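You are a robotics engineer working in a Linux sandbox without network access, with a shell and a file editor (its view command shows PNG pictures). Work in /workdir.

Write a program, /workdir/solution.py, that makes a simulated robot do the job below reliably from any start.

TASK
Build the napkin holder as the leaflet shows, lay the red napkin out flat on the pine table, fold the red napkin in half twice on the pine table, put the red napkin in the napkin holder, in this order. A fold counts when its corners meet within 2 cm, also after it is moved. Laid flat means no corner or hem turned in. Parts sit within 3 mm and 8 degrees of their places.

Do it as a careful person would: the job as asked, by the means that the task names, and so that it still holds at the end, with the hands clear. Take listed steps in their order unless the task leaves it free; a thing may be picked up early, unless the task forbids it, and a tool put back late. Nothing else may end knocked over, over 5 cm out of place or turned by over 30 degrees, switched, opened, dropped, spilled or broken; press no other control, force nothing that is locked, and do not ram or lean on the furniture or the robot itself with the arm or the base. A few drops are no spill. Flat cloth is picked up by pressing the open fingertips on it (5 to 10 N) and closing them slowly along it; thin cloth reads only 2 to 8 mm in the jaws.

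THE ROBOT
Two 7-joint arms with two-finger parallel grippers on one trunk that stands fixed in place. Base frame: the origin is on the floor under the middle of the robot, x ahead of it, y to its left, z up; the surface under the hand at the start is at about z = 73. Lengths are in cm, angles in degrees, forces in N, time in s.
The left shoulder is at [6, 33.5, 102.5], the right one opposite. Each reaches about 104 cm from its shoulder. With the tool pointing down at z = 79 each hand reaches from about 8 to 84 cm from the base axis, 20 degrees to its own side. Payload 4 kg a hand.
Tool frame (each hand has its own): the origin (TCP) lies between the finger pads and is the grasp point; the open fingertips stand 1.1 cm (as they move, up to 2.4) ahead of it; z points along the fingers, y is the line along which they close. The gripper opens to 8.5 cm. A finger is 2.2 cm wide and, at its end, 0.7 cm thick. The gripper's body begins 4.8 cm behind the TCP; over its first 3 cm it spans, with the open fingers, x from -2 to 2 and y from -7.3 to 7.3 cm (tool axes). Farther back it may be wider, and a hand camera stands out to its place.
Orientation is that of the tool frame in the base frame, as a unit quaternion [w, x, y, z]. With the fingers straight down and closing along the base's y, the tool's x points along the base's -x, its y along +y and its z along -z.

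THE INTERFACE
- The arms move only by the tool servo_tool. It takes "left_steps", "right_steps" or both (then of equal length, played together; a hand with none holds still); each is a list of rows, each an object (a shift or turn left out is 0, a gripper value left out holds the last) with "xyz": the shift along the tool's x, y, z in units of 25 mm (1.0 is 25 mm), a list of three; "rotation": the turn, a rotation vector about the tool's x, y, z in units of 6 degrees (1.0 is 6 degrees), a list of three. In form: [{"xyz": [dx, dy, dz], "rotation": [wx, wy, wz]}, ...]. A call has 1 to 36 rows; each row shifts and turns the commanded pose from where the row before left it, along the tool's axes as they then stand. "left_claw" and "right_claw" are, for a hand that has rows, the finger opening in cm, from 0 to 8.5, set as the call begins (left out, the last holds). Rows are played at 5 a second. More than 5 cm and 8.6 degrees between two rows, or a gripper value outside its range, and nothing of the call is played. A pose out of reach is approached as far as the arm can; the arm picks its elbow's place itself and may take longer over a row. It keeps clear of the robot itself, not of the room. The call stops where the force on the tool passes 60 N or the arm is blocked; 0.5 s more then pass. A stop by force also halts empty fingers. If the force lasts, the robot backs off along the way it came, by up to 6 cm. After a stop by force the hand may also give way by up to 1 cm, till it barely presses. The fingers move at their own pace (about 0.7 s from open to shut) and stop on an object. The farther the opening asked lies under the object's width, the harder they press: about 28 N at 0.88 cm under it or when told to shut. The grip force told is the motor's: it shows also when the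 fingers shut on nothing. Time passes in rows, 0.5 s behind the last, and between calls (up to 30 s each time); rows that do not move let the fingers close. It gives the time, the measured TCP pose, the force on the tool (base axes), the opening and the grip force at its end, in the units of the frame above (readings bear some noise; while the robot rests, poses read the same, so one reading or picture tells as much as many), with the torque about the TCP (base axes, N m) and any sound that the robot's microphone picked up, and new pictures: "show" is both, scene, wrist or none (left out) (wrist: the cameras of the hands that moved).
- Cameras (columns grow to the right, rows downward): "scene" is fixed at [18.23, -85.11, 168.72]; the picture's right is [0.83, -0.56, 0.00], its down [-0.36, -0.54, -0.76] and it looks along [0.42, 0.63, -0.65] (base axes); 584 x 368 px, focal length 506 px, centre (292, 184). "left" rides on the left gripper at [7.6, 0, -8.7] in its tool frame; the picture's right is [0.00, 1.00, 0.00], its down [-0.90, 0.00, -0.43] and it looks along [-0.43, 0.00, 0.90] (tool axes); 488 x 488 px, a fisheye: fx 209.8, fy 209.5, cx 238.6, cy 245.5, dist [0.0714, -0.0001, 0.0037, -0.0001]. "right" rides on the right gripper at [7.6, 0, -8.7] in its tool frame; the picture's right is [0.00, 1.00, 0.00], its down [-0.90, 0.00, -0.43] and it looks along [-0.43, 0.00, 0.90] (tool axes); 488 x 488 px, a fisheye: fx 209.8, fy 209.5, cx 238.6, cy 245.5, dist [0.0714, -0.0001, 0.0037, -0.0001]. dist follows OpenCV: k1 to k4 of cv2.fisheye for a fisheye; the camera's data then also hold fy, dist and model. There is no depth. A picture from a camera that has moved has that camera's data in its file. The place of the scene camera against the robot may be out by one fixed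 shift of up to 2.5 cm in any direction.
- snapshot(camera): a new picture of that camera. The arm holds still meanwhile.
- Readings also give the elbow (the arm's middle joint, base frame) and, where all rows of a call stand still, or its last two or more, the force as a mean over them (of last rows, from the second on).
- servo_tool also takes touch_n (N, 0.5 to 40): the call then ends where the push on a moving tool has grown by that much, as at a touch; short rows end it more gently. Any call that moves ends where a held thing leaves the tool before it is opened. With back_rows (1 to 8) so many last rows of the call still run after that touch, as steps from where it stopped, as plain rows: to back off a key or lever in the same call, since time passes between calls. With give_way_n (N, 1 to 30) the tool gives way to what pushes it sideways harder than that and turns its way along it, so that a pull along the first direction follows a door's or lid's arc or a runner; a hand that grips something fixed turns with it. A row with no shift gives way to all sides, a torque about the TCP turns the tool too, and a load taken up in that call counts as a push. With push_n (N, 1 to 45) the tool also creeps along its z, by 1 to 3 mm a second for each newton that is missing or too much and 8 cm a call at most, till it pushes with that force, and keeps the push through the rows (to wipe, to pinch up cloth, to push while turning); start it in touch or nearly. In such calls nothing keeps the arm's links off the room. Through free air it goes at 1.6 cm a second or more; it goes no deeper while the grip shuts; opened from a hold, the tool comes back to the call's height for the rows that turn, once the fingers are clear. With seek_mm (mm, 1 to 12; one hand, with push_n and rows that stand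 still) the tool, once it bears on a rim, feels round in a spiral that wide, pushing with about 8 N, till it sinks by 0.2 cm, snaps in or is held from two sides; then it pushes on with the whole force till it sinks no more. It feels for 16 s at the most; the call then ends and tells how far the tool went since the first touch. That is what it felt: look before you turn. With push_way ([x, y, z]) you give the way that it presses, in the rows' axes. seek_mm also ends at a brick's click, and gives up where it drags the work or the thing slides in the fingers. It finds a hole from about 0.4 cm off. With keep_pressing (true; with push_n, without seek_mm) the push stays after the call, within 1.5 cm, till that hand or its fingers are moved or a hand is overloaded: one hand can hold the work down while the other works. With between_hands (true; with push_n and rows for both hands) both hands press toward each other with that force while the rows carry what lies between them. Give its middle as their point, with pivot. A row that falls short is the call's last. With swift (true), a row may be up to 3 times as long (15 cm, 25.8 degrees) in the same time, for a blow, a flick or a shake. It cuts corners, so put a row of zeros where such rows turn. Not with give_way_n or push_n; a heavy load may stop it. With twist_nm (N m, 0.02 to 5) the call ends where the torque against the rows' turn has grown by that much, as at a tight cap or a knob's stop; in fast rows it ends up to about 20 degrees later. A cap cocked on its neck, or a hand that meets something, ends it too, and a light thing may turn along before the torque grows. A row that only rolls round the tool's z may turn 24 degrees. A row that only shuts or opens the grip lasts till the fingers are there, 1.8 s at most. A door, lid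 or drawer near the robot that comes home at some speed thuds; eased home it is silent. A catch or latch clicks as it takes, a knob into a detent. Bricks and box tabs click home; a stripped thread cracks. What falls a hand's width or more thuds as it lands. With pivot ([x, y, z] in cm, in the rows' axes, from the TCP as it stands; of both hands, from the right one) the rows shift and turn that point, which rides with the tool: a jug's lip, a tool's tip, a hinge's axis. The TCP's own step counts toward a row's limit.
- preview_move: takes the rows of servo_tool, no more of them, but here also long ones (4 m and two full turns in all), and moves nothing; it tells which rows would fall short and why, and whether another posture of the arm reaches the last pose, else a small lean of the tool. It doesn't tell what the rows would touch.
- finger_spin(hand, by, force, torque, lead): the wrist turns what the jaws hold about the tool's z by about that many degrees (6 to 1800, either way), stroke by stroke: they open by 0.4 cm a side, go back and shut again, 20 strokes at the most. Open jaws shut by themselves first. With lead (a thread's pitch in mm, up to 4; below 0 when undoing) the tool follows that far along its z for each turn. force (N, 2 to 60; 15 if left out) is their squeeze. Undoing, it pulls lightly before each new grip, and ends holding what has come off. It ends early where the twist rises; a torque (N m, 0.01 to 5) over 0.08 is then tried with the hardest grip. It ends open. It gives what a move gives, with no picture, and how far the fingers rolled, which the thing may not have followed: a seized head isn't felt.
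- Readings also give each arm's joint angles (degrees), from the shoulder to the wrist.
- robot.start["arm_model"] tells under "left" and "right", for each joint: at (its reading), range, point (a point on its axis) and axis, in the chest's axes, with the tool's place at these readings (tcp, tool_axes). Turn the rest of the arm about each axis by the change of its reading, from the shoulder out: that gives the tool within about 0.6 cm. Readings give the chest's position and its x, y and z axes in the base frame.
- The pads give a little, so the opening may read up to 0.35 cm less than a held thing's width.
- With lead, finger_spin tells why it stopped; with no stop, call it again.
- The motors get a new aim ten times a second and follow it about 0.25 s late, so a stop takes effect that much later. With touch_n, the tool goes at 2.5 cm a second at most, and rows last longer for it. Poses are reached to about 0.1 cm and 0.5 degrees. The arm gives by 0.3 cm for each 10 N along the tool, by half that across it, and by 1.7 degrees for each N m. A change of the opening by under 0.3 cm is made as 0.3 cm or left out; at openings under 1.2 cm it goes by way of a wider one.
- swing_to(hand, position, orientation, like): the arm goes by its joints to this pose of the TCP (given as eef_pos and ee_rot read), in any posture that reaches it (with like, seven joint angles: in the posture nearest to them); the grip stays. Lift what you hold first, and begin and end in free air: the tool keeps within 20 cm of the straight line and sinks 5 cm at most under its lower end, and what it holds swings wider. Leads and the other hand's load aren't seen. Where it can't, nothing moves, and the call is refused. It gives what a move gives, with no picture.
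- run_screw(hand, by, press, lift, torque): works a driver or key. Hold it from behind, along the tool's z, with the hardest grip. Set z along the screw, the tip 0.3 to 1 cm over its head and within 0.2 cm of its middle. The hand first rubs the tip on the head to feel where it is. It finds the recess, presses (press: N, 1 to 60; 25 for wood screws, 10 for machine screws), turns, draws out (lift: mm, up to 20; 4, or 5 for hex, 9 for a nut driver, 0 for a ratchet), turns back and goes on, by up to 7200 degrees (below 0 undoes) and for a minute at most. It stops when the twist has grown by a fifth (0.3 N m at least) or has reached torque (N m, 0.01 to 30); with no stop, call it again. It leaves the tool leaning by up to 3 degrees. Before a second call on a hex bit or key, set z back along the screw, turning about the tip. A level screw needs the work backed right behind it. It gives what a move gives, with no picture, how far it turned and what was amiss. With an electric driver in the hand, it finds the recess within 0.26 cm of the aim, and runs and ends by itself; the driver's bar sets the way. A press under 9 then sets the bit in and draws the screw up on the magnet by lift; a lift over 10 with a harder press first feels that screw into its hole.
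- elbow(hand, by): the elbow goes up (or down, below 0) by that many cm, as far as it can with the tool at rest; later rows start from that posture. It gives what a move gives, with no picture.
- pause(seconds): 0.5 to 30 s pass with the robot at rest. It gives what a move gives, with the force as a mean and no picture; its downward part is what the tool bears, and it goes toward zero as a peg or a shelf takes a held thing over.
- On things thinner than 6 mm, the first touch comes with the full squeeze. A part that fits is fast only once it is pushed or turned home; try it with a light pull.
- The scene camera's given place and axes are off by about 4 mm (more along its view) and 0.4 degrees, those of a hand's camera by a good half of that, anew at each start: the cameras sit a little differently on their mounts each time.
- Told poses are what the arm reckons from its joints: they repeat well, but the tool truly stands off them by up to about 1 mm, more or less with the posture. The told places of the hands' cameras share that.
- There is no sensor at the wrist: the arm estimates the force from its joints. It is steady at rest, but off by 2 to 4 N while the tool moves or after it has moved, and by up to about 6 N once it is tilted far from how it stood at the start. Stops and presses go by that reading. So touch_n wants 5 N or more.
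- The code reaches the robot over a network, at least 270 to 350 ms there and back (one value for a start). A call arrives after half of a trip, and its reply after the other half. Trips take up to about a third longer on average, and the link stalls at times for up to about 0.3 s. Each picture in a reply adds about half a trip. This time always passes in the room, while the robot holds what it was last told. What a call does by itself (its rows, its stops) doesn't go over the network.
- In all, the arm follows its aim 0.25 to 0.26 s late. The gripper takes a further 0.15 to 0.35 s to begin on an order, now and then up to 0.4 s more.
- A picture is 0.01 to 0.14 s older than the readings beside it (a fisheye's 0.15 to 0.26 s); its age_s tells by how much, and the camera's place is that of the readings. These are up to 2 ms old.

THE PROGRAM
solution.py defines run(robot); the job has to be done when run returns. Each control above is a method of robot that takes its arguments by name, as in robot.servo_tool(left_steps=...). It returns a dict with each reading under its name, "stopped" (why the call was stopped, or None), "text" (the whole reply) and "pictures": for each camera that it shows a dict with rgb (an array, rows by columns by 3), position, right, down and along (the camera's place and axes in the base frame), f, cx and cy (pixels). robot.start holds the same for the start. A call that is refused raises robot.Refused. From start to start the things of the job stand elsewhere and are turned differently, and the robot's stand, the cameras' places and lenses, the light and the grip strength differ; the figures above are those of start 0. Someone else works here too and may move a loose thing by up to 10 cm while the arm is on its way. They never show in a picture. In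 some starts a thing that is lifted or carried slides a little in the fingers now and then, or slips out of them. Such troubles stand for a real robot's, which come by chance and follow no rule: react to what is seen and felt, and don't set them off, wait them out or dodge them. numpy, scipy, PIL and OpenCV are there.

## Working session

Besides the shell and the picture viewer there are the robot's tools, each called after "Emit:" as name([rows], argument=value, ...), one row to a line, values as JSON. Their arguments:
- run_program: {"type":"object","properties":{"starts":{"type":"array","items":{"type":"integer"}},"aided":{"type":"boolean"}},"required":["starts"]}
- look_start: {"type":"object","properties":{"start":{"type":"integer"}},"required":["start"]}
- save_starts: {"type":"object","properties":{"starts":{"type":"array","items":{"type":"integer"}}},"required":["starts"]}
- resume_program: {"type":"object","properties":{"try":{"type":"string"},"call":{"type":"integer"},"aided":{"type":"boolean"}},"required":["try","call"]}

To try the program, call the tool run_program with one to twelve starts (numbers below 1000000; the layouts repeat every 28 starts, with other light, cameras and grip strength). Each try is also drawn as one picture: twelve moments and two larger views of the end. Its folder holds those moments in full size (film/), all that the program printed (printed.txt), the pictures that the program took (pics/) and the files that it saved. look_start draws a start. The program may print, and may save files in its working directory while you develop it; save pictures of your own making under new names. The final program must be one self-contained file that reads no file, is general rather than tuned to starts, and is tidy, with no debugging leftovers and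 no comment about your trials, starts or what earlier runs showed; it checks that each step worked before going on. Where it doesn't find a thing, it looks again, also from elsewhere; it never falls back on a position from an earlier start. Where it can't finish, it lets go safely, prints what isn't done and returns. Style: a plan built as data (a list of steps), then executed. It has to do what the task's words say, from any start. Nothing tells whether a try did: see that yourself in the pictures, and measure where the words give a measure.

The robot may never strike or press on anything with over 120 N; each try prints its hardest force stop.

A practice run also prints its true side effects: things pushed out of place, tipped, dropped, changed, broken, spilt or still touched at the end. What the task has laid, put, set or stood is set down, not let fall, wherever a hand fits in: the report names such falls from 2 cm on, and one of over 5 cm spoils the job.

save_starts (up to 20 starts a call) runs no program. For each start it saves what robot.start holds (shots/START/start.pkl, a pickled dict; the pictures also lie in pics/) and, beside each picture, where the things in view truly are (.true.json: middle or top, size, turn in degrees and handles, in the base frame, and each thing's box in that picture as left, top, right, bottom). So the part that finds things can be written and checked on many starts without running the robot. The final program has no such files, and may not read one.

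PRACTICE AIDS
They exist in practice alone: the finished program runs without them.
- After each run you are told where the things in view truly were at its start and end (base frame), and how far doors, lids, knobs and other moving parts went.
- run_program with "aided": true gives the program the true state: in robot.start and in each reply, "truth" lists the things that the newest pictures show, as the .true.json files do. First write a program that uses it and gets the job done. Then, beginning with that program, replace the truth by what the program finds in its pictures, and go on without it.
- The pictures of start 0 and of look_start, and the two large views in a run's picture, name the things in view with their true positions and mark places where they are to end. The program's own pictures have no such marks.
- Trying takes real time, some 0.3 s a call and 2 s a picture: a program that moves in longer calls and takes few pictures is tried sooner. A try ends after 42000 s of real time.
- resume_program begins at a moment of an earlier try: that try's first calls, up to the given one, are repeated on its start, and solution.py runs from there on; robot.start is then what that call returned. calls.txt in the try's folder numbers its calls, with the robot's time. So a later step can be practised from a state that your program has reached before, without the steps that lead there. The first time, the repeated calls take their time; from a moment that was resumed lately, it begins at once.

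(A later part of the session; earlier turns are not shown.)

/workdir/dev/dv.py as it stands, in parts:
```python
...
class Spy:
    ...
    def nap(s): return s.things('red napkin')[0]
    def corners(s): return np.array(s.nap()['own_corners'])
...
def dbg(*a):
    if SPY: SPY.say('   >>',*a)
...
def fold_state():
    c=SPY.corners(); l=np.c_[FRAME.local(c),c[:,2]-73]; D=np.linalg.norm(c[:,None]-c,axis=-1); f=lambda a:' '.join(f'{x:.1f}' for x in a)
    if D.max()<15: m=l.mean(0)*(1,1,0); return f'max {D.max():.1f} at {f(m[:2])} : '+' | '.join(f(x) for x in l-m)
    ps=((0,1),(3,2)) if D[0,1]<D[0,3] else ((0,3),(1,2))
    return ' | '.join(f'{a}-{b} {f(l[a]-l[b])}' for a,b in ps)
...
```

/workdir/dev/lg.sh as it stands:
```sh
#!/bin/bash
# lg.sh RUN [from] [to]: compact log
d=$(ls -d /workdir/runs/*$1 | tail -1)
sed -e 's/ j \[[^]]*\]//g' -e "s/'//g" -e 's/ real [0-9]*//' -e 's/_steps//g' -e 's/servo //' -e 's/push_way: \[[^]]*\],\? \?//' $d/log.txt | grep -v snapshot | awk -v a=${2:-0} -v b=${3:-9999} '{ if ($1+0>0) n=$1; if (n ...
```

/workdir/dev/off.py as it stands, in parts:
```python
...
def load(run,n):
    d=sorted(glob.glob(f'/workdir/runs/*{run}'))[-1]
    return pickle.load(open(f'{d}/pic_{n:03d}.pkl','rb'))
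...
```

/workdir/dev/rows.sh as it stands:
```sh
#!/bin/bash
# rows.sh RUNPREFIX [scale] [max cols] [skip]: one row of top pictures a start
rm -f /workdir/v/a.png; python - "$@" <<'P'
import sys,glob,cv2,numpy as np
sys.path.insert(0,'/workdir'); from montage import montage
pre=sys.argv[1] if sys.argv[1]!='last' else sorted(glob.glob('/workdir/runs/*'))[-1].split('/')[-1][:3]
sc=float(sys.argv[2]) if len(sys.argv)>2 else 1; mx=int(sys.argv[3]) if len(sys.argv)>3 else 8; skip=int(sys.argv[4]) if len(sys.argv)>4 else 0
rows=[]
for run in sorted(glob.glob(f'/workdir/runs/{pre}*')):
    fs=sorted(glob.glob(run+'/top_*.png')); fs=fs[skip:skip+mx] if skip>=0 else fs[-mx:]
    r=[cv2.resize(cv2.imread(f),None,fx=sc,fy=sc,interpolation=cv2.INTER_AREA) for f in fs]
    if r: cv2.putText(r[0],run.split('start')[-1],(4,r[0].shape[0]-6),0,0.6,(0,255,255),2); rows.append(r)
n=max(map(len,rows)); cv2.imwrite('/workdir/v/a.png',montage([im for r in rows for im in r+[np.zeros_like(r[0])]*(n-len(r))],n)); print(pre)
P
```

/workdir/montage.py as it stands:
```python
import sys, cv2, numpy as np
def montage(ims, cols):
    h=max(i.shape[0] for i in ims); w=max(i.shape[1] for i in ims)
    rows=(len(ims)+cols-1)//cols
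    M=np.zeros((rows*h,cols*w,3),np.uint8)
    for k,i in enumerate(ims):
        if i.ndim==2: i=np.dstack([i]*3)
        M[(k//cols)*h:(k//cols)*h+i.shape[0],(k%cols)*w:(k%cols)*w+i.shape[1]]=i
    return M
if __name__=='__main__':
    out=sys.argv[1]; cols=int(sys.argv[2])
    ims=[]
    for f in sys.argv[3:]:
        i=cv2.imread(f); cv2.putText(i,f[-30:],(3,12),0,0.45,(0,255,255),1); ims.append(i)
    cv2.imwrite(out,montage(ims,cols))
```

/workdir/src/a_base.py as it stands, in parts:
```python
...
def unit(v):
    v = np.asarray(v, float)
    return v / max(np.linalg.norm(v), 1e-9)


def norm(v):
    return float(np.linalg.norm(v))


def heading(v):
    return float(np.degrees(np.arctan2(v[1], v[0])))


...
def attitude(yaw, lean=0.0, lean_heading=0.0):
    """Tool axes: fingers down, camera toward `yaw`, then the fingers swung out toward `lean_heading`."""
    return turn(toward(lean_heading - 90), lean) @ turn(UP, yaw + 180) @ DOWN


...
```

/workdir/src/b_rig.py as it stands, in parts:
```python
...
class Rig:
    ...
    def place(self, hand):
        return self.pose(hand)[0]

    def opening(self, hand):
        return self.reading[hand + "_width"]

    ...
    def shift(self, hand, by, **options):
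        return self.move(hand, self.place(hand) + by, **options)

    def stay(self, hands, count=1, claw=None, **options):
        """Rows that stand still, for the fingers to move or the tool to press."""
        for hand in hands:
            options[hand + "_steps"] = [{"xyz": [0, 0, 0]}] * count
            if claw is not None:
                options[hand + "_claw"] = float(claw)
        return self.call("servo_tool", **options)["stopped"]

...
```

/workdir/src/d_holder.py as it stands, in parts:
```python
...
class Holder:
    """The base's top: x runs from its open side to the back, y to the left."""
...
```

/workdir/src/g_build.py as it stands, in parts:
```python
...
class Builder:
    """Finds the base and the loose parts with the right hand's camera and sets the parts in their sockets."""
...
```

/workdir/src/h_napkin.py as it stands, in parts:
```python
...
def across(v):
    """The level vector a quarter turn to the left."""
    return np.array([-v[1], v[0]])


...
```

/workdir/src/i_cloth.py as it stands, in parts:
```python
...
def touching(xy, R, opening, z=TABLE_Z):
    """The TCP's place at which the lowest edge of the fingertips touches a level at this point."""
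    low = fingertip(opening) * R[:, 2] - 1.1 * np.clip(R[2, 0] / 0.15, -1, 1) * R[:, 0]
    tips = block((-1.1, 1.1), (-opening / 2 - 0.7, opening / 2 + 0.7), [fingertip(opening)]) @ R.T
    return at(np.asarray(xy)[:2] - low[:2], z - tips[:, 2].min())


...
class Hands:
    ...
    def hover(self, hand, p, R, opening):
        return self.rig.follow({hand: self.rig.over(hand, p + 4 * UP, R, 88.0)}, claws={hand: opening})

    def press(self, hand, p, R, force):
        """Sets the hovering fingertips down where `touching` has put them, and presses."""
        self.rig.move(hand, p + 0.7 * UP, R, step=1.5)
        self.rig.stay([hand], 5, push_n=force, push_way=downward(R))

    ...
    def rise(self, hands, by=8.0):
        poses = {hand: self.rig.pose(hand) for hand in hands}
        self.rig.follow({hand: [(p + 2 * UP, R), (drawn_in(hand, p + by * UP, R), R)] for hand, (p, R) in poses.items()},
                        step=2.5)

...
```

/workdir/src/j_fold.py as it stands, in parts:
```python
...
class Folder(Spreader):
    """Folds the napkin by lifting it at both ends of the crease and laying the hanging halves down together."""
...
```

Emit:
run_program(starts=[0,8,20,25,9,22], aided=true)

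```text
start 0: the program crashed; ended at 742 s after 297 calls; force stops 0; side effects: napkin on the floor; picture: runs/035_start0/film.png
truly, at the start (base frame, cm): napkin holder middle [71.3, -5.6, 75.0], turned -99.0 degrees; long picket fence middle [77.6, -35.0, 76.3], turned 72.0 degrees; long picket fence middle [74.9, -29.2, 76.3], turned -99.0 degrees; long picket fence middle [69.8, -28.4, 76.3], turned -99.0 degrees; turned green tree middle [62.5, -31.9, 77.4], turned 30.0 degrees; turned green tree middle [66.7, -40.5, 76.2], turned 153.0 degrees; turned green tree middle [52.2, -18.6, 76.2], turned 127.0 degrees; turned green tree middle [56.4, -25.2, 77.4], turned 179.0 degrees; red napkin middle [89.1, 25.2, 74.4], its own corners [[91.4, 28.7, 73.1], [98.2, 23.6, 74.1], [93.4, 14.5, 73.3], [77.2, 32.9, 73.2]], 34% lying open; pine table top [64.9, -26.4, 73.0], turned -100.0 degrees; napkin holder top [71.3, -5.6, 75.8], turned -99.0 degrees; brown project board middle [70.0, -13.8, 73.6], turned -99.0 degrees
truly, at the end (base frame, cm): napkin holder middle [71.3, -5.6, 75.0], turned -99.0 degrees; long picket fence middle [77.6, -35.0, 76.3], turned 72.0 degrees; long picket fence middle [74.9, -29.2, 76.3], turned -99.0 degrees; long picket fence middle [69.8, -28.4, 76.3], turned -99.0 degrees; turned green tree middle [62.5, -31.9, 77.4], turned 30.0 degrees; turned green tree middle [66.7, -40.5, 76.2], turned 153.0 degrees; turned green tree middle [52.2, -18.6, 76.2], turned 127.0 degrees; turned green tree middle [56.4, -25.2, 77.4], turned 179.0 degrees; red napkin middle [39.5, 38.3, 1.1], its own corners [[41.7, 31.8, 2.4], [30.8, 51.9, 0.1], [40.7, 46.0, 0.1], [39.6, 24.4, 0.1]], 30% lying open; pine table top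 [64.9, -26.4, 73.0], turned -100.0 degrees; napkin holder top [71.3, -5.6, 75.8], turned -99.0 degrees; brown project board middle [70.0, -13.8, 73.6], turned -99.0 degrees
Traceback (most recent call last):
  File "solution.py", line 10, in run
    sp=s.lay_flat(); dbg('MODE',FREE['mode'])
  File "/workdir/src/i_cloth.py", line 318, in lay_flat
    self.spread_once(spread)
    ~~~~~~~~~~~~~~~~^^^^^^^^
  File "/workdir/src/i_cloth.py", line 302, in spread_once
    self.draw_back(self.look(self.spot(-29, LANE)))
                   ~~~~~~~~~^^^^^^^^^^^^^^^^^^^^^^
  File "/workdir/src/i_cloth.py", line 135, in look
    raise Trouble("the napkin isn't to be seen")
<run_path>.Trouble: the napkin isn't to be seen

start 8: the program crashed; ended at 718 s after 282 calls; force stops 0; side effects: napkin on the floor; picture: runs/035_start8/film.png
truly, at the start (base frame, cm): napkin holder middle [66.1, -6.8, 75.0], turned -89.0 degrees; long picket fence middle [76.5, -41.9, 73.6], turned 163.0 degrees; long picket fence middle [63.2, -43.1, 75.1], turned -17.0 degrees; long picket fence middle [66.4, -27.4, 76.3], turned -113.0 degrees; turned green tree middle [74.7, -31.6, 77.4], turned 13.0 degrees; turned green tree middle [60.3, -33.5, 77.4], turned 37.0 degrees; turned green tree middle [45.5, -32.0, 76.2], turned 172.0 degrees; turned green tree middle [54.9, -24.3, 77.4], turned -127.0 degrees; red napkin middle [71.9, 26.6, 74.7], its own corners [[75.7, 28.3, 73.0], [77.5, 20.5, 73.1], [70.6, 19.1, 73.0], [63.1, 38.8, 73.1]], 35% lying open; pine table top [63.5, -28.2, 73.0], turned -89.0 degrees; napkin holder top [66.1, -6.8, 75.8], turned -89.0 degrees; brown project board middle [66.3, -15.1, 73.6], turned -89.0 degrees
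truly, at the end (base frame, cm): napkin holder middle [66.1, -6.8, 75.0], turned -89.0 degrees; long picket fence middle [76.5, -41.9, 73.6], turned 163.0 degrees; long picket fence middle [63.2, -43.1, 75.1], turned -17.0 degrees; long picket fence middle [66.4, -27.4, 76.3], turned -113.0 degrees; turned green tree middle [74.7, -31.6, 77.4], turned 13.0 degrees; turned green tree middle [60.3, -33.5, 77.4], turned 37.0 degrees; turned green tree middle [45.5, -32.0, 76.2], turned 172.0 degrees; turned green tree middle [54.9, -24.3, 77.4], turned -127.0 degrees; pine table top [63.5, -28.2, 73.0], turned -89.0 degrees; napkin holder top [66.1, -6.8, 75.8], turned -89.0 degrees; brown project board middle [66.3, -15.1, 73.6], turned -89.0 degrees
Traceback (most recent call last):
  File "solution.py", line 10, in run
    sp=s.lay_flat(); dbg('MODE',FREE['mode'])
  File "/workdir/src/i_cloth.py", line 318, in lay_flat
    self.spread_once(spread)
    ~~~~~~~~~~~~~~~~^^^^^^^^
  File "/workdir/src/i_cloth.py", line 302, in spread_once
    self.draw_back(self.look(self.spot(-29, LANE)))
                   ~~~~~~~~~^^^^^^^^^^^^^^^^^^^^^^
  File "/workdir/src/i_cloth.py", line 135, in look
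    raise Trouble("the napkin isn't to be seen")
<run_path>.Trouble: the napkin isn't to be seen

start 20: the program crashed; ended at 388 s after 151 calls; force stops 0; side effects: napkin on the floor; picture: runs/035_start20/film.png
truly, at the start (base frame, cm): napkin holder middle [70.7, -9.8, 75.0], turned -85.0 degrees; long picket fence middle [86.6, -38.8, 76.3], turned 105.0 degrees; long picket fence middle [67.6, -37.8, 76.3], turned -160.0 degrees; long picket fence middle [76.3, -38.6, 76.3], turned 77.0 degrees; turned green tree middle [71.8, -29.2, 77.4], turned 150.0 degrees; turned green tree middle [70.3, -46.4, 76.2], turned 39.0 degrees; turned green tree middle [58.2, -28.2, 77.4], turned -66.0 degrees; turned green tree middle [55.6, -37.8, 76.2], turned 157.0 degrees; red napkin middle [76.3, 32.7, 74.6], its own corners [[79.4, 35.7, 73.1], [82.3, 28.3, 73.9], [74.1, 24.1, 73.1], [70.4, 44.3, 73.1]], 32% lying open; pine table top [69.5, -31.3, 73.0], turned -85.0 degrees; napkin holder top [70.7, -9.8, 75.8], turned -85.0 degrees
truly, at the end (base frame, cm): napkin holder middle [70.7, -9.8, 75.0], turned -85.0 degrees; long picket fence middle [86.6, -38.8, 76.3], turned 105.0 degrees; long picket fence middle [67.6, -37.8, 76.3], turned -160.0 degrees; long picket fence middle [76.3, -38.6, 76.3], turned 77.0 degrees; turned green tree middle [71.8, -29.2, 77.4], turned 150.0 degrees; turned green tree middle [70.3, -46.4, 76.2], turned 39.0 degrees; turned green tree middle [58.2, -28.2, 77.4], turned -66.0 degrees; turned green tree middle [55.6, -37.8, 76.2], turned 157.0 degrees; red napkin middle [27.1, 25.8, 1.5], its own corners [[38.4, 30.5, 0.1], [15.4, 30.9, 0.1], [23.8, 28.7, 0.1], [34.7, 11.8, 0.1]], 25% lying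 open; pine table top [69.5, -31.3, 73.0], turned -85.0 degrees; napkin holder top [70.7, -9.8, 75.8], turned -85.0 degrees; brown project board middle [71.5, -18.1, 73.6], turned -85.0 degrees
Traceback (most recent call last):
  File "solution.py", line 10, in run
    sp=s.lay_flat(); dbg('MODE',FREE['mode'])
  File "/workdir/src/i_cloth.py", line 318, in lay_flat
    self.spread_once(spread)
    ~~~~~~~~~~~~~~~~^^^^^^^^
  File "/workdir/src/i_cloth.py", line 302, in spread_once
    self.draw_back(self.look(self.spot(-29, LANE)))
                   ~~~~~~~~~^^^^^^^^^^^^^^^^^^^^^^
  File "/workdir/src/i_cloth.py", line 135, in look
    raise Trouble("the napkin isn't to be seen")
<run_path>.Trouble: the napkin isn't to be seen

start 25: the program crashed; ended at 1339 s after 486 calls; force stops 0; side effects: none; picture: runs/035_start25/film.png
truly, at the start (base frame, cm): napkin holder middle [63.3, -0.6, 75.0], turned -87.0 degrees; long picket fence middle [73.6, -23.9, 76.3], turned 28.0 degrees; long picket fence middle [60.3, -22.9, 76.3], turned 100.0 degrees; long picket fence middle [66.5, -23.2, 76.3], turned -87.0 degrees; turned green tree middle [70.1, -38.4, 74.3], turned -170.0 degrees; turned green tree middle [61.2, -36.3, 76.2], turned 165.0 degrees; turned green tree middle [54.5, -19.2, 77.4], turned -30.0 degrees; turned green tree middle [45.9, -25.3, 76.2], turned 12.0 degrees; red napkin middle [67.9, 32.5, 74.5], its own corners [[70.3, 36.4, 73.1], [75.3, 29.3, 73.4], [72.6, 20.1, 73.1], [56.8, 39.3, 73.1]], 34% lying open; pine table top [61.2, -22.0, 73.0], turned -87.0 degrees; napkin holder top [63.3, -0.6, 75.8], turned -87.0 degrees; brown project board middle [63.7, -8.8, 73.6], turned -87.0 degrees
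truly, at the end (base frame, cm): napkin holder middle [63.3, -0.6, 75.0], turned -87.0 degrees; long picket fence middle [73.6, -23.9, 76.3], turned 28.0 degrees; long picket fence middle [60.3, -22.9, 76.3], turned 100.0 degrees; long picket fence middle [66.5, -23.2, 76.3], turned -87.0 degrees; turned green tree middle [70.1, -38.4, 74.3], turned -170.0 degrees; turned green tree middle [61.2, -36.3, 76.2], turned 165.0 degrees; turned green tree middle [54.5, -19.2, 77.4], turned -30.0 degrees; turned green tree middle [45.9, -25.3, 76.2], turned 12.0 degrees; red napkin middle [37.0, 35.9, 74.2], its own corners [[33.3, 37.1, 73.2], [28.7, 36.8, 74.6], [46.6, 28.1, 75.3], [50.6, 35.8, 73.1]], 31% lying open; pine table top [61.2, -22.0, 73.0], turned -87.0 degrees; napkin holder top [63.3, -0.6, 75.8], turned -87.0 degrees; brown project board middle [63.7, -8.8, 73.6], turned -87.0 degrees
Traceback (most recent call last):
  File "solution.py", line 10, in run
    sp=s.lay_flat(); dbg('MODE',FREE['mode'])
  File "/workdir/src/i_cloth.py", line 322, in lay_flat
    raise Trouble("the napkin won't lie flat")
<run_path>.Trouble: the napkin won't lie flat

start 9: the program crashed; ended at 335 s after 132 calls; force stops 0; side effects: napkin on the floor; picture: runs/035_start9/film.png
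truly, at the start (base frame, cm): napkin holder middle [62.5, -2.6, 75.0], turned -87.0 degrees; long picket fence middle [76.3, -24.7, 76.3], turned -87.0 degrees; long picket fence middle [71.1, -24.9, 76.3], turned -87.0 degrees; long picket fence middle [62.0, -31.5, 76.3], turned -165.0 degrees; turned green tree middle [77.2, -40.9, 74.3], turned -1.0 degrees; turned green tree middle [59.3, -22.6, 77.4], turned 110.0 degrees; turned green tree middle [42.6, -24.1, 76.2], turned -164.0 degrees; turned green tree middle [46.6, -14.9, 76.2], turned -57.0 degrees; red napkin middle [74.1, 35.9, 74.7], its own corners [[76.6, 38.3, 73.1], [82.1, 32.9, 73.6], [71.5, 30.0, 73.1], [66.7, 46.8, 73.1]], 30% lying open; pine table top [61.0, -23.5, 73.0], turned -89.0 degrees; napkin holder top [62.5, -2.6, 75.8], turned -87.0 degrees; brown project board middle [63.0, -10.9, 73.6], turned -87.0 degrees
truly, at the end (base frame, cm): napkin holder middle [62.5, -2.6, 75.0], turned -87.0 degrees; long picket fence middle [76.3, -24.7, 76.3], turned -87.0 degrees; long picket fence middle [71.1, -24.9, 76.3], turned -87.0 degrees; long picket fence middle [62.0, -31.5, 76.3], turned -165.0 degrees; turned green tree middle [77.2, -40.9, 74.3], turned -1.0 degrees; turned green tree middle [59.3, -22.6, 77.4], turned 110.0 degrees; turned green tree middle [42.6, -24.1, 76.2], turned -164.0 degrees; turned green tree middle [46.6, -14.9, 76.2], turned -57.0 degrees; pine table top [61.0, -23.5, 73.0], turned -89.0 degrees; napkin holder top [62.5, -2.6, 75.8], turned -87.0 degrees; brown project board middle [63.0, -10.9, 73.6], turned -87.0 degrees
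Traceback (most recent call last):
  File "solution.py", line 10, in run
    sp=s.lay_flat(); dbg('MODE',FREE['mode'])
  File "/workdir/src/i_cloth.py", line 318, in lay_flat
    self.spread_once(spread)
    ~~~~~~~~~~~~~~~~^^^^^^^^
  File "/workdir/src/i_cloth.py", line 302, in spread_once
    self.draw_back(self.look(self.spot(-29, LANE)))
                   ~~~~~~~~~^^^^^^^^^^^^^^^^^^^^^^
  File "/workdir/src/i_cloth.py", line 135, in look
    raise Trouble("the napkin isn't to be seen")
<run_path>.Trouble: the napkin isn't to be seen

start 22: the program crashed; ended at 357 s after 142 calls; force stops 0; side effects: napkin on the floor; picture: runs/035_start22/film.png
truly, at the start (base frame, cm): napkin holder middle [72.1, -11.5, 75.0], turned -94.0 degrees; long picket fence middle [66.9, -38.8, 76.3], turned 118.0 degrees; long picket fence middle [78.9, -30.6, 76.3], turned -1.0 degrees; long picket fence middle [76.9, -46.9, 73.6], turned 162.0 degrees; turned green tree middle [73.8, -35.1, 77.4], turned -111.0 degrees; turned green tree middle [66.1, -46.8, 76.2], turned 56.0 degrees; turned green tree middle [54.0, -23.2, 76.2], turned 72.0 degrees; turned green tree middle [50.8, -31.0, 76.2], turned -42.0 degrees; red napkin middle [88.5, 22.4, 74.4], its own corners [[91.2, 25.4, 73.0], [95.7, 18.2, 73.4], [91.0, 9.9, 73.3], [78.3, 32.1, 73.2]], 34% lying open; pine table top [67.3, -32.5, 73.0], turned -94.0 degrees; napkin holder top [72.1, -11.5, 75.8], turned -94.0 degrees; brown project board middle [71.4, -19.8, 73.6], turned -94.0 degrees
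truly, at the end (base frame, cm): napkin holder middle [72.1, -11.5, 75.0], turned -94.0 degrees; long picket fence middle [66.9, -38.8, 76.3], turned 118.0 degrees; long picket fence middle [78.9, -30.6, 76.3], turned -1.0 degrees; long picket fence middle [76.9, -46.9, 73.6], turned 162.0 degrees; turned green tree middle [73.8, -35.1, 77.4], turned -111.0 degrees; turned green tree middle [66.1, -46.8, 76.2], turned 56.0 degrees; turned green tree middle [54.0, -23.2, 76.2], turned 72.0 degrees; turned green tree middle [50.8, -31.0, 76.2], turned -42.0 degrees; pine table top [67.3, -32.5, 73.0], turned -94.0 degrees; napkin holder top [72.1, -11.5, 75.8], turned -94.0 degrees; brown project board middle [71.4, -19.8, 73.6], turned -94.0 degrees
Traceback (most recent call last):
  File "solution.py", line 10, in run
    sp=s.lay_flat(); dbg('MODE',FREE['mode'])
  File "/workdir/src/i_cloth.py", line 318, in lay_flat
    self.spread_once(spread)
    ~~~~~~~~~~~~~~~~^^^^^^^^
  File "/workdir/src/i_cloth.py", line 302, in spread_once
    self.draw_back(self.look(self.spot(-29, LANE)))
                   ~~~~~~~~~^^^^^^^^^^^^^^^^^^^^^^
  File "/workdir/src/i_cloth.py", line 135, in look
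    raise Trouble("the napkin isn't to be seen")
<run_path>.Trouble: the napkin isn't to be seen
```

```bash
cd /workdir; dev/rows.sh last 0.32 16 1; for d in runs/035*; do echo == $d; grep '>> \(MODE\|F1\|F2\|ST\|regrip\|STOP\)' $d/log.txt | sed 's/   >> //'; done
```

```text
035
== runs/035_start0
STOP stopped in row 4 (right hand): the force on the tool changed [-16.  37.  33.   0.]
MODE 0
F1 73 0-3 0.2 0.1 0.0 | 1-2 0.5 0.4 0.0 top 74.3
STOP stopped in row 4 (right hand): the force on the tool changed [-16.  37.  33.   0.]
MODE 1
F1 235 0-1 -3.0 -0.9 0.0 | 3-2 -5.2 -0.1 0.0 top 75.5
F2 262 max 13.7 at -14.7 28.1 : 3.0 -6.7 0.1 | -1.4 6.3 0.5 | -1.3 4.8 0.2 | -0.3 -4.3 0.5 top 75.6
STOP stopped in row 5 (left hand): the force on the tool changed  [-16.  37.  33.   0.]
== runs/035_start20
MODE 2
F1 74 0-3 0.1 0.3 0.9 | 1-2 0.9 0.7 0.0 top 74.3
F2 104 max 3.9 at -21.5 33.7 : -2.2 0.9 0.1 | 0.0 0.6 0.2 | 1.4 -0.7 0.2 | 0.7 -0.9 0.1 top 76.4
== runs/035_start22
MODE 1
F1 75 0-3 0.6 0.1 0.7 | 1-2 0.9 0.5 0.0 top 74.4
STOP stopped in row 4 (right hand): the force on the tool changed [-16.  37.  33.   0.]
== runs/035_start25
MODE 1
F1 73 0-3 0.4 -0.5 1.4 | 1-2 0.8 0.4 0.0 top 74.5
STOP stopped in row 8 (right hand): the force on the tool changed [-16.  37.  33.   0.]
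STOP fell short [-22.  37.  13.   0.]
STOP stopped in row 7 (right hand): the force on the tool changed [-16.  37.  33.   0.]
STOP stopped in row 6 (left hand): the force on the tool changed  [-16.  37.  33.   0.]
STOP stopped in row 5 (left hand): the force on the tool changed  [-16.  37.  33.   0.]
MODE 2
F1 319 0-3 3.0 0.4 0.3 | 1-2 0.6 0.9 1.2 top 74.6
STOP fell short [-16.  37.  33.   0.]
STOP fell short [-16.  37.  33.   0.]
STOP fell short [-22.  37.  13.   0.]
STOP stopped in row 6 (right hand): the force on the tool changed [-16.  37.  33.   0.]
STOP fell short [-22.  37.  13.   0.]
STOP fell short [-44.   37.    2.2   0. ]
== runs/035_start8
MODE 2
F1 76 0-3 0.4 0.1 0.0 | 1-2 0.8 0.7 0.0 top 74.3
STOP stopped in row 14 (right hand): the force on the tool change [-16.  37.  33.   0.]
STOP stopped in row 9 (right hand): the force on the tool changed [-16.  37.  33.   0.]
MODE 0
F1 225 0-3 0.2 0.8 0.0 | 1-2 0.2 0.6 0.1 top 74.3
STOP stopped in row 14 (left hand): the force on the tool changed [-16.  37.  33.   0.]
== runs/035_start9
STOP stopped in row 6 (right hand): the force on the tool changed [-16.  37.  33.   0.]
MODE 0
F1 75 0-3 0.1 0.4 0.1 | 1-2 1.0 0.4 0.2 top 74.5
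STOP stopped in row 5 (right hand): the force on the tool changed [-16.  37.  33.   0.]
```

View /workdir/v/a.png

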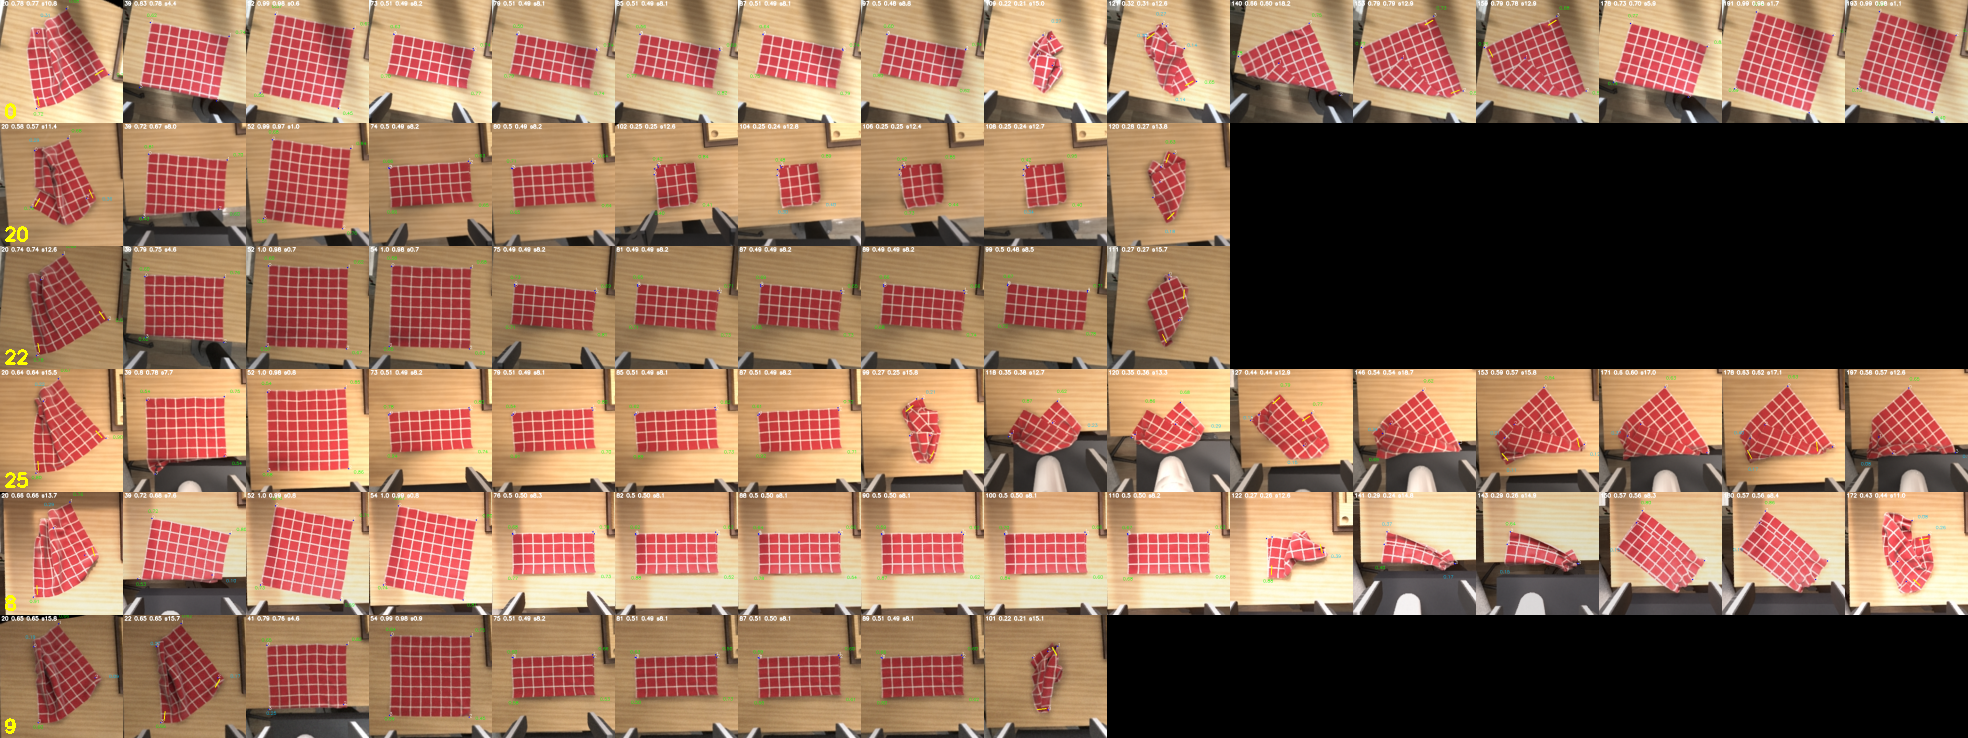

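```bash
cd /workdir; W=330 dev/lg.sh 035_start0 73 77; W=330 dev/lg.sh 035_start8 76 80; echo; W=210 dev/lg.sh 035_start20 80 102; grep -h 'lies' runs/035*/log.txt | awk '{print $3"/"$4}' | tr '\n' ' '; grep -h 'find holder' runs/035*/log.txt
```

```text
74 {left: 7, left_claw: 4.8} t 200.4  | l [61.94, 30.09, 79.27] w 4.85 g 0.1 F [0.3, -1.5, -0.2]
75 {right: 16, right_claw: 4.8} t 203.4  | r [47.96, 17.36, 89.98] w 4.8 g 0.0 F [-0.6, -0.7, -1.4] ## right hand out of reach, approached as far as the arm can: row 11 (row 11: the arm would meet the other arm; short by 2.8 cm and 2.0 degrees)
76 {left: 4, right: 4} t 205.1  | l [61.94, 30.17, 87.31] w 4.85 g 0.2 F [0.8, -0.8, -1.1] | r [47.97, 17.28, 98.0] w 4.8 g 0.1 F [-0.2, 1.2, -1.4]
77 {right: 10} t 208.1  | r [46.37, -21.88, 98.14] w 4.8 g 0.1 F [-1.6, 0.8, -3.2]
77 {left: 7, left_claw: 4.8} t 189.6  | l [49.18, 27.81, 79.28] w 4.84 g 0.0 F [-1.4, -0.2, 0.9]
78 {right: 18, right_claw: 4.8} t 194.2  | r [38.08, 23.91, 88.79] w 4.81 g 0.1 F [-0.7, 1.6, 0.3] ## right hand out of reach, approached as far as the arm can: row 15 (row 15: the arm would meet the other arm; short by 3.8 cm and 1.0 degrees)
79 {left: 4, right: 4} t 196.5  | l [49.19, 27.81, 87.32] w 4.84 g 0.1 F [-1.5, 0.0, -0.5] | r [38.07, 23.93, 96.84] w 4.81 g 0.1 F [-1.6, 0.7, -1.5]
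80 {right: 13} t 200.7  | r [44.38, -27.13, 97.99] w 4.81 g 0.2 F [-1.2, 1.0, 1.7]

81 {left: 8, left_claw: 4.8} t 207.7  | l [51.5, 23.37, 79.24] w 4.84 g 0.0 F [-0.6, 0.8, 0.1]
82 {right: 18, right_claw: 4.8} t 212.2  | r [39.96, 22.57, 79.39] w 4.8 g 0.1 F [0.3, -3.0, 1.1]
   >> lies 635 0.98
84 {left: 3} t 214.2  | l [51.61, 23.36, 76.05] w 4.84 g 0.1 F [-0.8, -2.3, -1.2]
85 {push_n: 11.0, left: 5} t 216.0  | l [51.68, 23.35, 75.39] w 4.88 g 1.9 F [-3.9, 0.6, 11.5]
86 {right: 3} t 217.4  | r [40.18, 22.56, 76.14] w 4.8 g 0.0 F [0.5, -1.7, 1.9]
87 {push_n: 11.0, right: 5} t 219.2  | r [40.2, 22.69, 75.51] w 4.8 g 1.2 F [0.2, -2.2, 9.5]
88 {push_n: 11.0, left: 4, left_claw: 0.0} t 222.6  | l [51.81, 23.29, 75.68] w 0.72 g 36.5 F [-0.6, -0.6, 11.5]
89 {push_n: 11.0, right: 4, right_claw: 0.0} t 229.0  | r [40.31, 22.79, 75.76] w 0.24 g 17.9 F [-0.2, -1.6, 10.5]
90 {left: 2, right: 2} t 230.4  | l [51.58, 23.36, 76.02] w 0.52 g 27.9 F [-0.3, -1.5, -0.7] | r [40.17, 22.59, 76.01] w 0.24 g 18.2 F [0.5, 0.2, 1.7]
   >> pinched [0.52, 0.24]
91 {left: 16, right: 16} t 234.4  | l [51.69, 23.32, 94.42] w 0.52 g 27.5 F [-2.5, 0.8, -0.4] | r [40.17, 22.62, 94.3] w 0.24 g 17.9 F [1.2, -1.8, -1.5]
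   >> hang 92 max 4.5 at -15.1 34.7 : 0.7 2.0 6.3 | 1.1 -1.7 6.2 | -0.6 -1.9 4.4 | -1.2 1.6 4.5 top 93.8
93 {left: 36, right: 36} t 242.9  | l [59.19, 20.89, 94.4] w 0.28 g 16.9 F [-1.1, 0.3, 0.7] | r [60.1, 9.32, 94.28] w 0.24 g 17.5 F [-0.3, 0.5, 1.7]
94 {left: 5, right: 5} t 244.7  | l [59.18, 20.89, 94.38] w 0.28 g 17.7 F [-1.2, 0.3, 0.7] | r [60.09, 9.33, 94.28] w 0.24 g 17.9 F [-0.4, 0.5, 1.7]
95 {left: 26, right: 26} t 250.7  | l [37.33, 18.88, 76.5] w 0.28 g 18.1 F [0.6, 0.5, 3.0] | r [38.28, 7.57, 76.46] w 0.28 g 18.8 F [1.6, 1.2, 2.4]
   >> held 96 max 3.9 at -18.0 33.3 : -2.1 1.0 0.1 | 0.1 0.7 0.1 | 1.4 -0.7 0.2 | 0.6 -1.0 0.1 top 75.8
97 {left: 4, left_claw: 1.5, right: 4, right_claw: 1.5} t 253.2  | l [37.28, 18.91, 76.35] w 1.48 g 0.0 F [-0.8, 0.9, 0.3] | r [38.25, 7.6, 76.32] w 1.48 g 0.1 F [-0.1, 0.6, 1.9]
98 {left: 7, right: 7} t 255.4  | l [33.6, 18.55, 76.6] w 1.48 g 0.1 F [-0.8, 0.7, -1.3] | r [34.21, 7.21, 76.43] w 1.48 g 0.0 F [0.9, -1.7, 1.7]
99 {left: 4, right: 4} t 257.0  | l [33.54, 18.57, 84.64] w 1.48 g 0.1 F [-1.7, -0.8, 0.0] | r [34.22, 7.13, 84.56] w 1.48 g 0.1 F [-1.2, -0.2, 1.2]
100 {right: 15} t 261.6  | r [50.62, -31.47, 97.87] w 1.48 g 0.0 F [1.0, -1.9, 0.6]
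101 {left: 15, left_claw: 8.5} t 265.4  | l [38.23, 12.83, 90.57] w 8.53 g 0.1 F [-1.3, -0.8, -1.1]
   >> look 102 0.25 top 76.4 err [13.9, 34.2, 33.4, 13.9] box [15.1 15.2 14.9 16.5] [0.3 1.  0.2 0.7] short 12.6
370/0.99 521/0.99 449/0.99 443/0.98 554/0.79 170/0.95 360/0.97 507/0.99 426/0.93 627/0.95 231/0.99 536/0.99 523/1.0 635/0.98 449/0.85 465/0.89 430/0.7 532/0.99 458/1.0 438/1.0 413/0.49 406/0.98 524/1.0 458/1.0 159/0.96 258/0.94 58/1.0 280/1.0 251/0.88 385/1.0 255/0.98 404/0.99 515/0.99 436/0.97 171/0.96 350/0.88 420/0.9 438/0.64 398/0.92 536/0.99 443/0.97 442/0.96 458/0.96 354/0.83 445/0.91 439/0.92 448/0.84 525/1.0 446/0.96 198/0.74 378/0.99 519/1.0 435/0.94 336/0.97    >> find holder 0.92 [-0.07  0.09  0.06  0.   -0.24  0.47] [71.2  -5.66]
   >> find holder 0.88 [-0.18  0.19 -0.47 -0.06  0.1   0.16] [70.73 -9.79]
   >> find holder 0.94 [ 0.06  0.08 -0.32  0.13 -0.08  0.41] [ 72.03 -11.54]
   >> find holder 0.99 [ 0.03 -0.03  0.38  0.09  0.07 -0.  ] [63.4  -0.52]
   >> find holder 0.97 [ 0.03 -0.08  0.01 -0.1  -0.22  0.19] [66.14 -6.9 ]
   >> find holder 0.95 [ 0.02  0.26 -0.13  0.04  0.25 -0.54] [62.54 -2.49]
```

```bash
cd /workdir; cat > dev/res.py <<'P'
# head for resumed tests: true holder, stored mount
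exec(open('/workdir/dev/off.py').read())
import os,json,random
START=int(os.getcwd().split('start')[-1].split('_')[0]); random.seed(START)
def resumed(robot,src):
    global SPY,FRAME
    SPY=spy=Spy(robot); rig=Rig(spy); b=Builder(rig); T=[]
    for f in glob.glob(f'/workdir/shots/{START%28}/**/*.true.json',recursive=True):
        j=json.load(open(f)); T+=j if isinstance(j,list) else j.get('things',[])
    h=[x for x in T if x['name']=='napkin holder' and 'centre' in x][0]
    FRAME=b.holder=b.frame=Holder(np.array(h['centre'][:2]),h['yaw']+90); b.filled=[*SLOTS,*HOLES]
    rig.mounts['left']=np.load(f'/workdir/runs/{src}_start{START}/mount.npy')
    s=Folder(rig,b); s.table=b.frame; spy.snapshot(camera='left')
    return spy,rig,b,s
P
cat > solution.py <<'P'
exec(open('/workdir/dev/res.py').read())
def run(robot):
    spy,rig,b,s=resumed(robot,'035'); h='left'
    def st():
        spy.snapshot(camera='left'); c=spy.corners(); return np.array([norm(c[0]-c[1]),norm(c[2]-c[3])])
    T=[(4.5,12,1.0,0),(4.5,25,1.0,0),(4.5,7,1.0,0),(4.5,12,1.0,1),(4.5,12,2.6,0),(4.5,12,0.0,0),(5.5,12,1.0,0),(3.8,12,1.0,0),(4.5,25,2.6,0),(4.5,40,1.0,0)]; random.shuffle(T)
    for op,F,ins,slow in T:
        c=spy.corners()[:,:2]; w=unit(c[0]+c[3]-c[1]-c[2]); n=-across(w); a=st()
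        R=attitude(heading(n)); p=touching((c[2]+c[3])/2-ins*n,R,op)
        s.hover(h,p,R,op); s.press(h,p,R,F)
        for o in ([3.8,3.1,2.4,1.8,1.2] if slow else []): rig.stay([h],1,claw=o,push_n=F)
        rig.stay([h],4,claw=0,push_n=F); w0=rig.opening(h); g=st()
        rig.shift(h,4*UP,step=1); w1=rig.opening(h); l=st(); top=spy.nap()['top_z']-(rig.place(h)[2]-2.45)
        rig.shift(h,-3.7*UP,step=1); rig.stay([h],4,push_n=F); rig.stay([h],4,claw=op+1.5,push_n=F); s.rise([h],5); e=st()
        dbg('RES',op,F,ins,slow,'w',w0,w1,'start',np.round(a,1),'gath',np.round(a-g,1),'lift',np.round(a-l,1),'apex',round(top,1),'end',fold_state())
P
grep -n "" runs/035_start22/calls.txt | sed -n '74,77p' | cut -c1-100
```

```text
74:74 194.5 s servo_tool
75:75 194.8 s snapshot
76:76 197.4 s servo_tool
77:77 200.9 s servo_tool
```

Emit:
resume_program(try="035_start22", call=74, aided=true)

```text
start 22: the program ran to its end; ended at 420 s after 138 calls; force stops 0; side effects: none; picture: runs/036_start22/film.png
truly, at the start (base frame, cm): napkin holder middle [72.1, -11.5, 75.0], turned -94.0 degrees; long picket fence middle [66.9, -38.8, 76.3], turned 118.0 degrees; long picket fence middle [78.9, -30.6, 76.3], turned -1.0 degrees; long picket fence middle [76.9, -46.9, 73.6], turned 162.0 degrees; turned green tree middle [73.8, -35.1, 77.4], turned -111.0 degrees; turned green tree middle [66.1, -46.8, 76.2], turned 56.0 degrees; turned green tree middle [54.0, -23.2, 76.2], turned 72.0 degrees; turned green tree middle [50.8, -31.0, 76.2], turned -42.0 degrees; red napkin middle [88.5, 22.4, 74.4], its own corners [[91.2, 25.4, 73.0], [95.7, 18.2, 73.4], [91.0, 9.9, 73.3], [78.3, 32.1, 73.2]], 34% lying open; pine table top [67.3, -32.5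, 73.0], turned -94.0 degrees; napkin holder top [72.1, -11.5, 75.8], turned -94.0 degrees; brown project board middle [71.4, -19.8, 73.6], turned -94.0 degrees
truly, at the end (base frame, cm): napkin holder middle [72.1, -11.5, 75.0], turned -94.0 degrees; long picket fence middle [66.9, -38.8, 76.3], turned 118.0 degrees; long picket fence middle [78.9, -30.6, 76.3], turned -1.0 degrees; long picket fence middle [76.9, -46.9, 73.6], turned 162.0 degrees; turned green tree middle [73.8, -35.1, 77.4], turned -111.0 degrees; turned green tree middle [66.1, -46.8, 76.2], turned 56.0 degrees; turned green tree middle [54.0, -23.2, 76.2], turned 72.0 degrees; turned green tree middle [50.8, -31.0, 76.2], turned -42.0 degrees; red napkin middle [58.1, 25.4, 73.3], its own corners [[68.0, 38.4, 73.6], [65.8, 11.9, 73.1], [64.8, 10.5, 73.1], [65.8, 40.1, 73.1]], 49% lying open; pine table top [67.3, -32.5, 73.0], turned -94.0 degrees; napkin holder top [72.1, -11.5, 75.8], turned -94.0 degrees; brown project board middle [71.4, -19.8, 73.6], turned -94.0 degrees
```

```bash
cd /workdir; ls runs | tail -2; grep -h RES $(ls -d runs/* | tail -1)/log.txt
```

```text
035_start9
036_start22
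   >> RES 4.5 12 0.0 0 w 0.96 0.96 start [31.5 31.8] gath [4.3 3.9] lift [5.8 4.1] apex 1.3 end 0-3 0.9 -0.1 0.7 | 1-2 1.5 1.5 0.0
   >> RES 5.5 12 1.0 0 w 0.92 0.89 start [29.7 31.3] gath [4.8 4.4] lift [5.5 4.3] apex 1.5 end 0-3 1.0 0.5 0.5 | 1-2 1.8 2.1 0.0
   >> RES 4.5 40 1.0 0 w 8.81 6.57 start [29.  30.7] gath [3.5 3.4] lift [4.4 3.9] apex 4.7 end 0-3 1.0 -0.2 0.6 | 1-2 1.2 2.0 0.0
   >> RES 3.8 12 1.0 0 w 0.23 0.23 start [24.7 26.9] gath [3.9 3.5] lift [5.  4.1] apex 3.6 end 0-3 1.1 -0.1 0.6 | 1-2 1.1 2.3 0.0
   >> RES 4.5 25 1.0 0 w 0.4 0.26 start [26.1 28.5] gath [4.2 2.5] lift [5.1 3.1] apex 3.5 end 0-3 1.6 -1.5 0.6 | 1-2 1.2 2.9 0.0
   >> RES 4.5 25 2.6 0 w 0.89 0.26 start [23.1 27.5] gath [5.3 4.8] lift [5.6 4.8] apex 4.1 end 0-3 1.7 -1.6 0.5 | 1-2 1.1 3.3 0.0
   >> RES 4.5 12 2.6 0 w 0.4 0.26 start [20.6 25.5] gath [5.7 4.8] lift [7.6 6.5] apex 5.2 end 0-3 1.9 -1.7 0.5 | 1-2 1.2 3.2 0.0
   >> RES 4.5 12 1.0 0 w 0.36 0.17 start [22.9 27.7] gath [3.7 3. ] lift [5.8 4.7] apex 4.1 end 0-3 2.6 -2.0 0.5 | 1-2 1.5 2.7 0.0
   >> RES 4.5 12 1.0 1 w 0.79 0.79 start [25.  29.7] gath [3.  2.4] lift [3.3 2.3] apex 3.0 end 0-3 2.4 -1.6 0.5 | 1-2 1.9 3.1 0.0
   >> RES 4.5 7 1.0 0 w 0.53 0.26 start [26.  30.8] gath [3.1 2.8] lift [6.  5.4] apex 2.6 end 0-3 2.3 -1.5 0.5 | 1-2 0.9 1.5 0.0
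```

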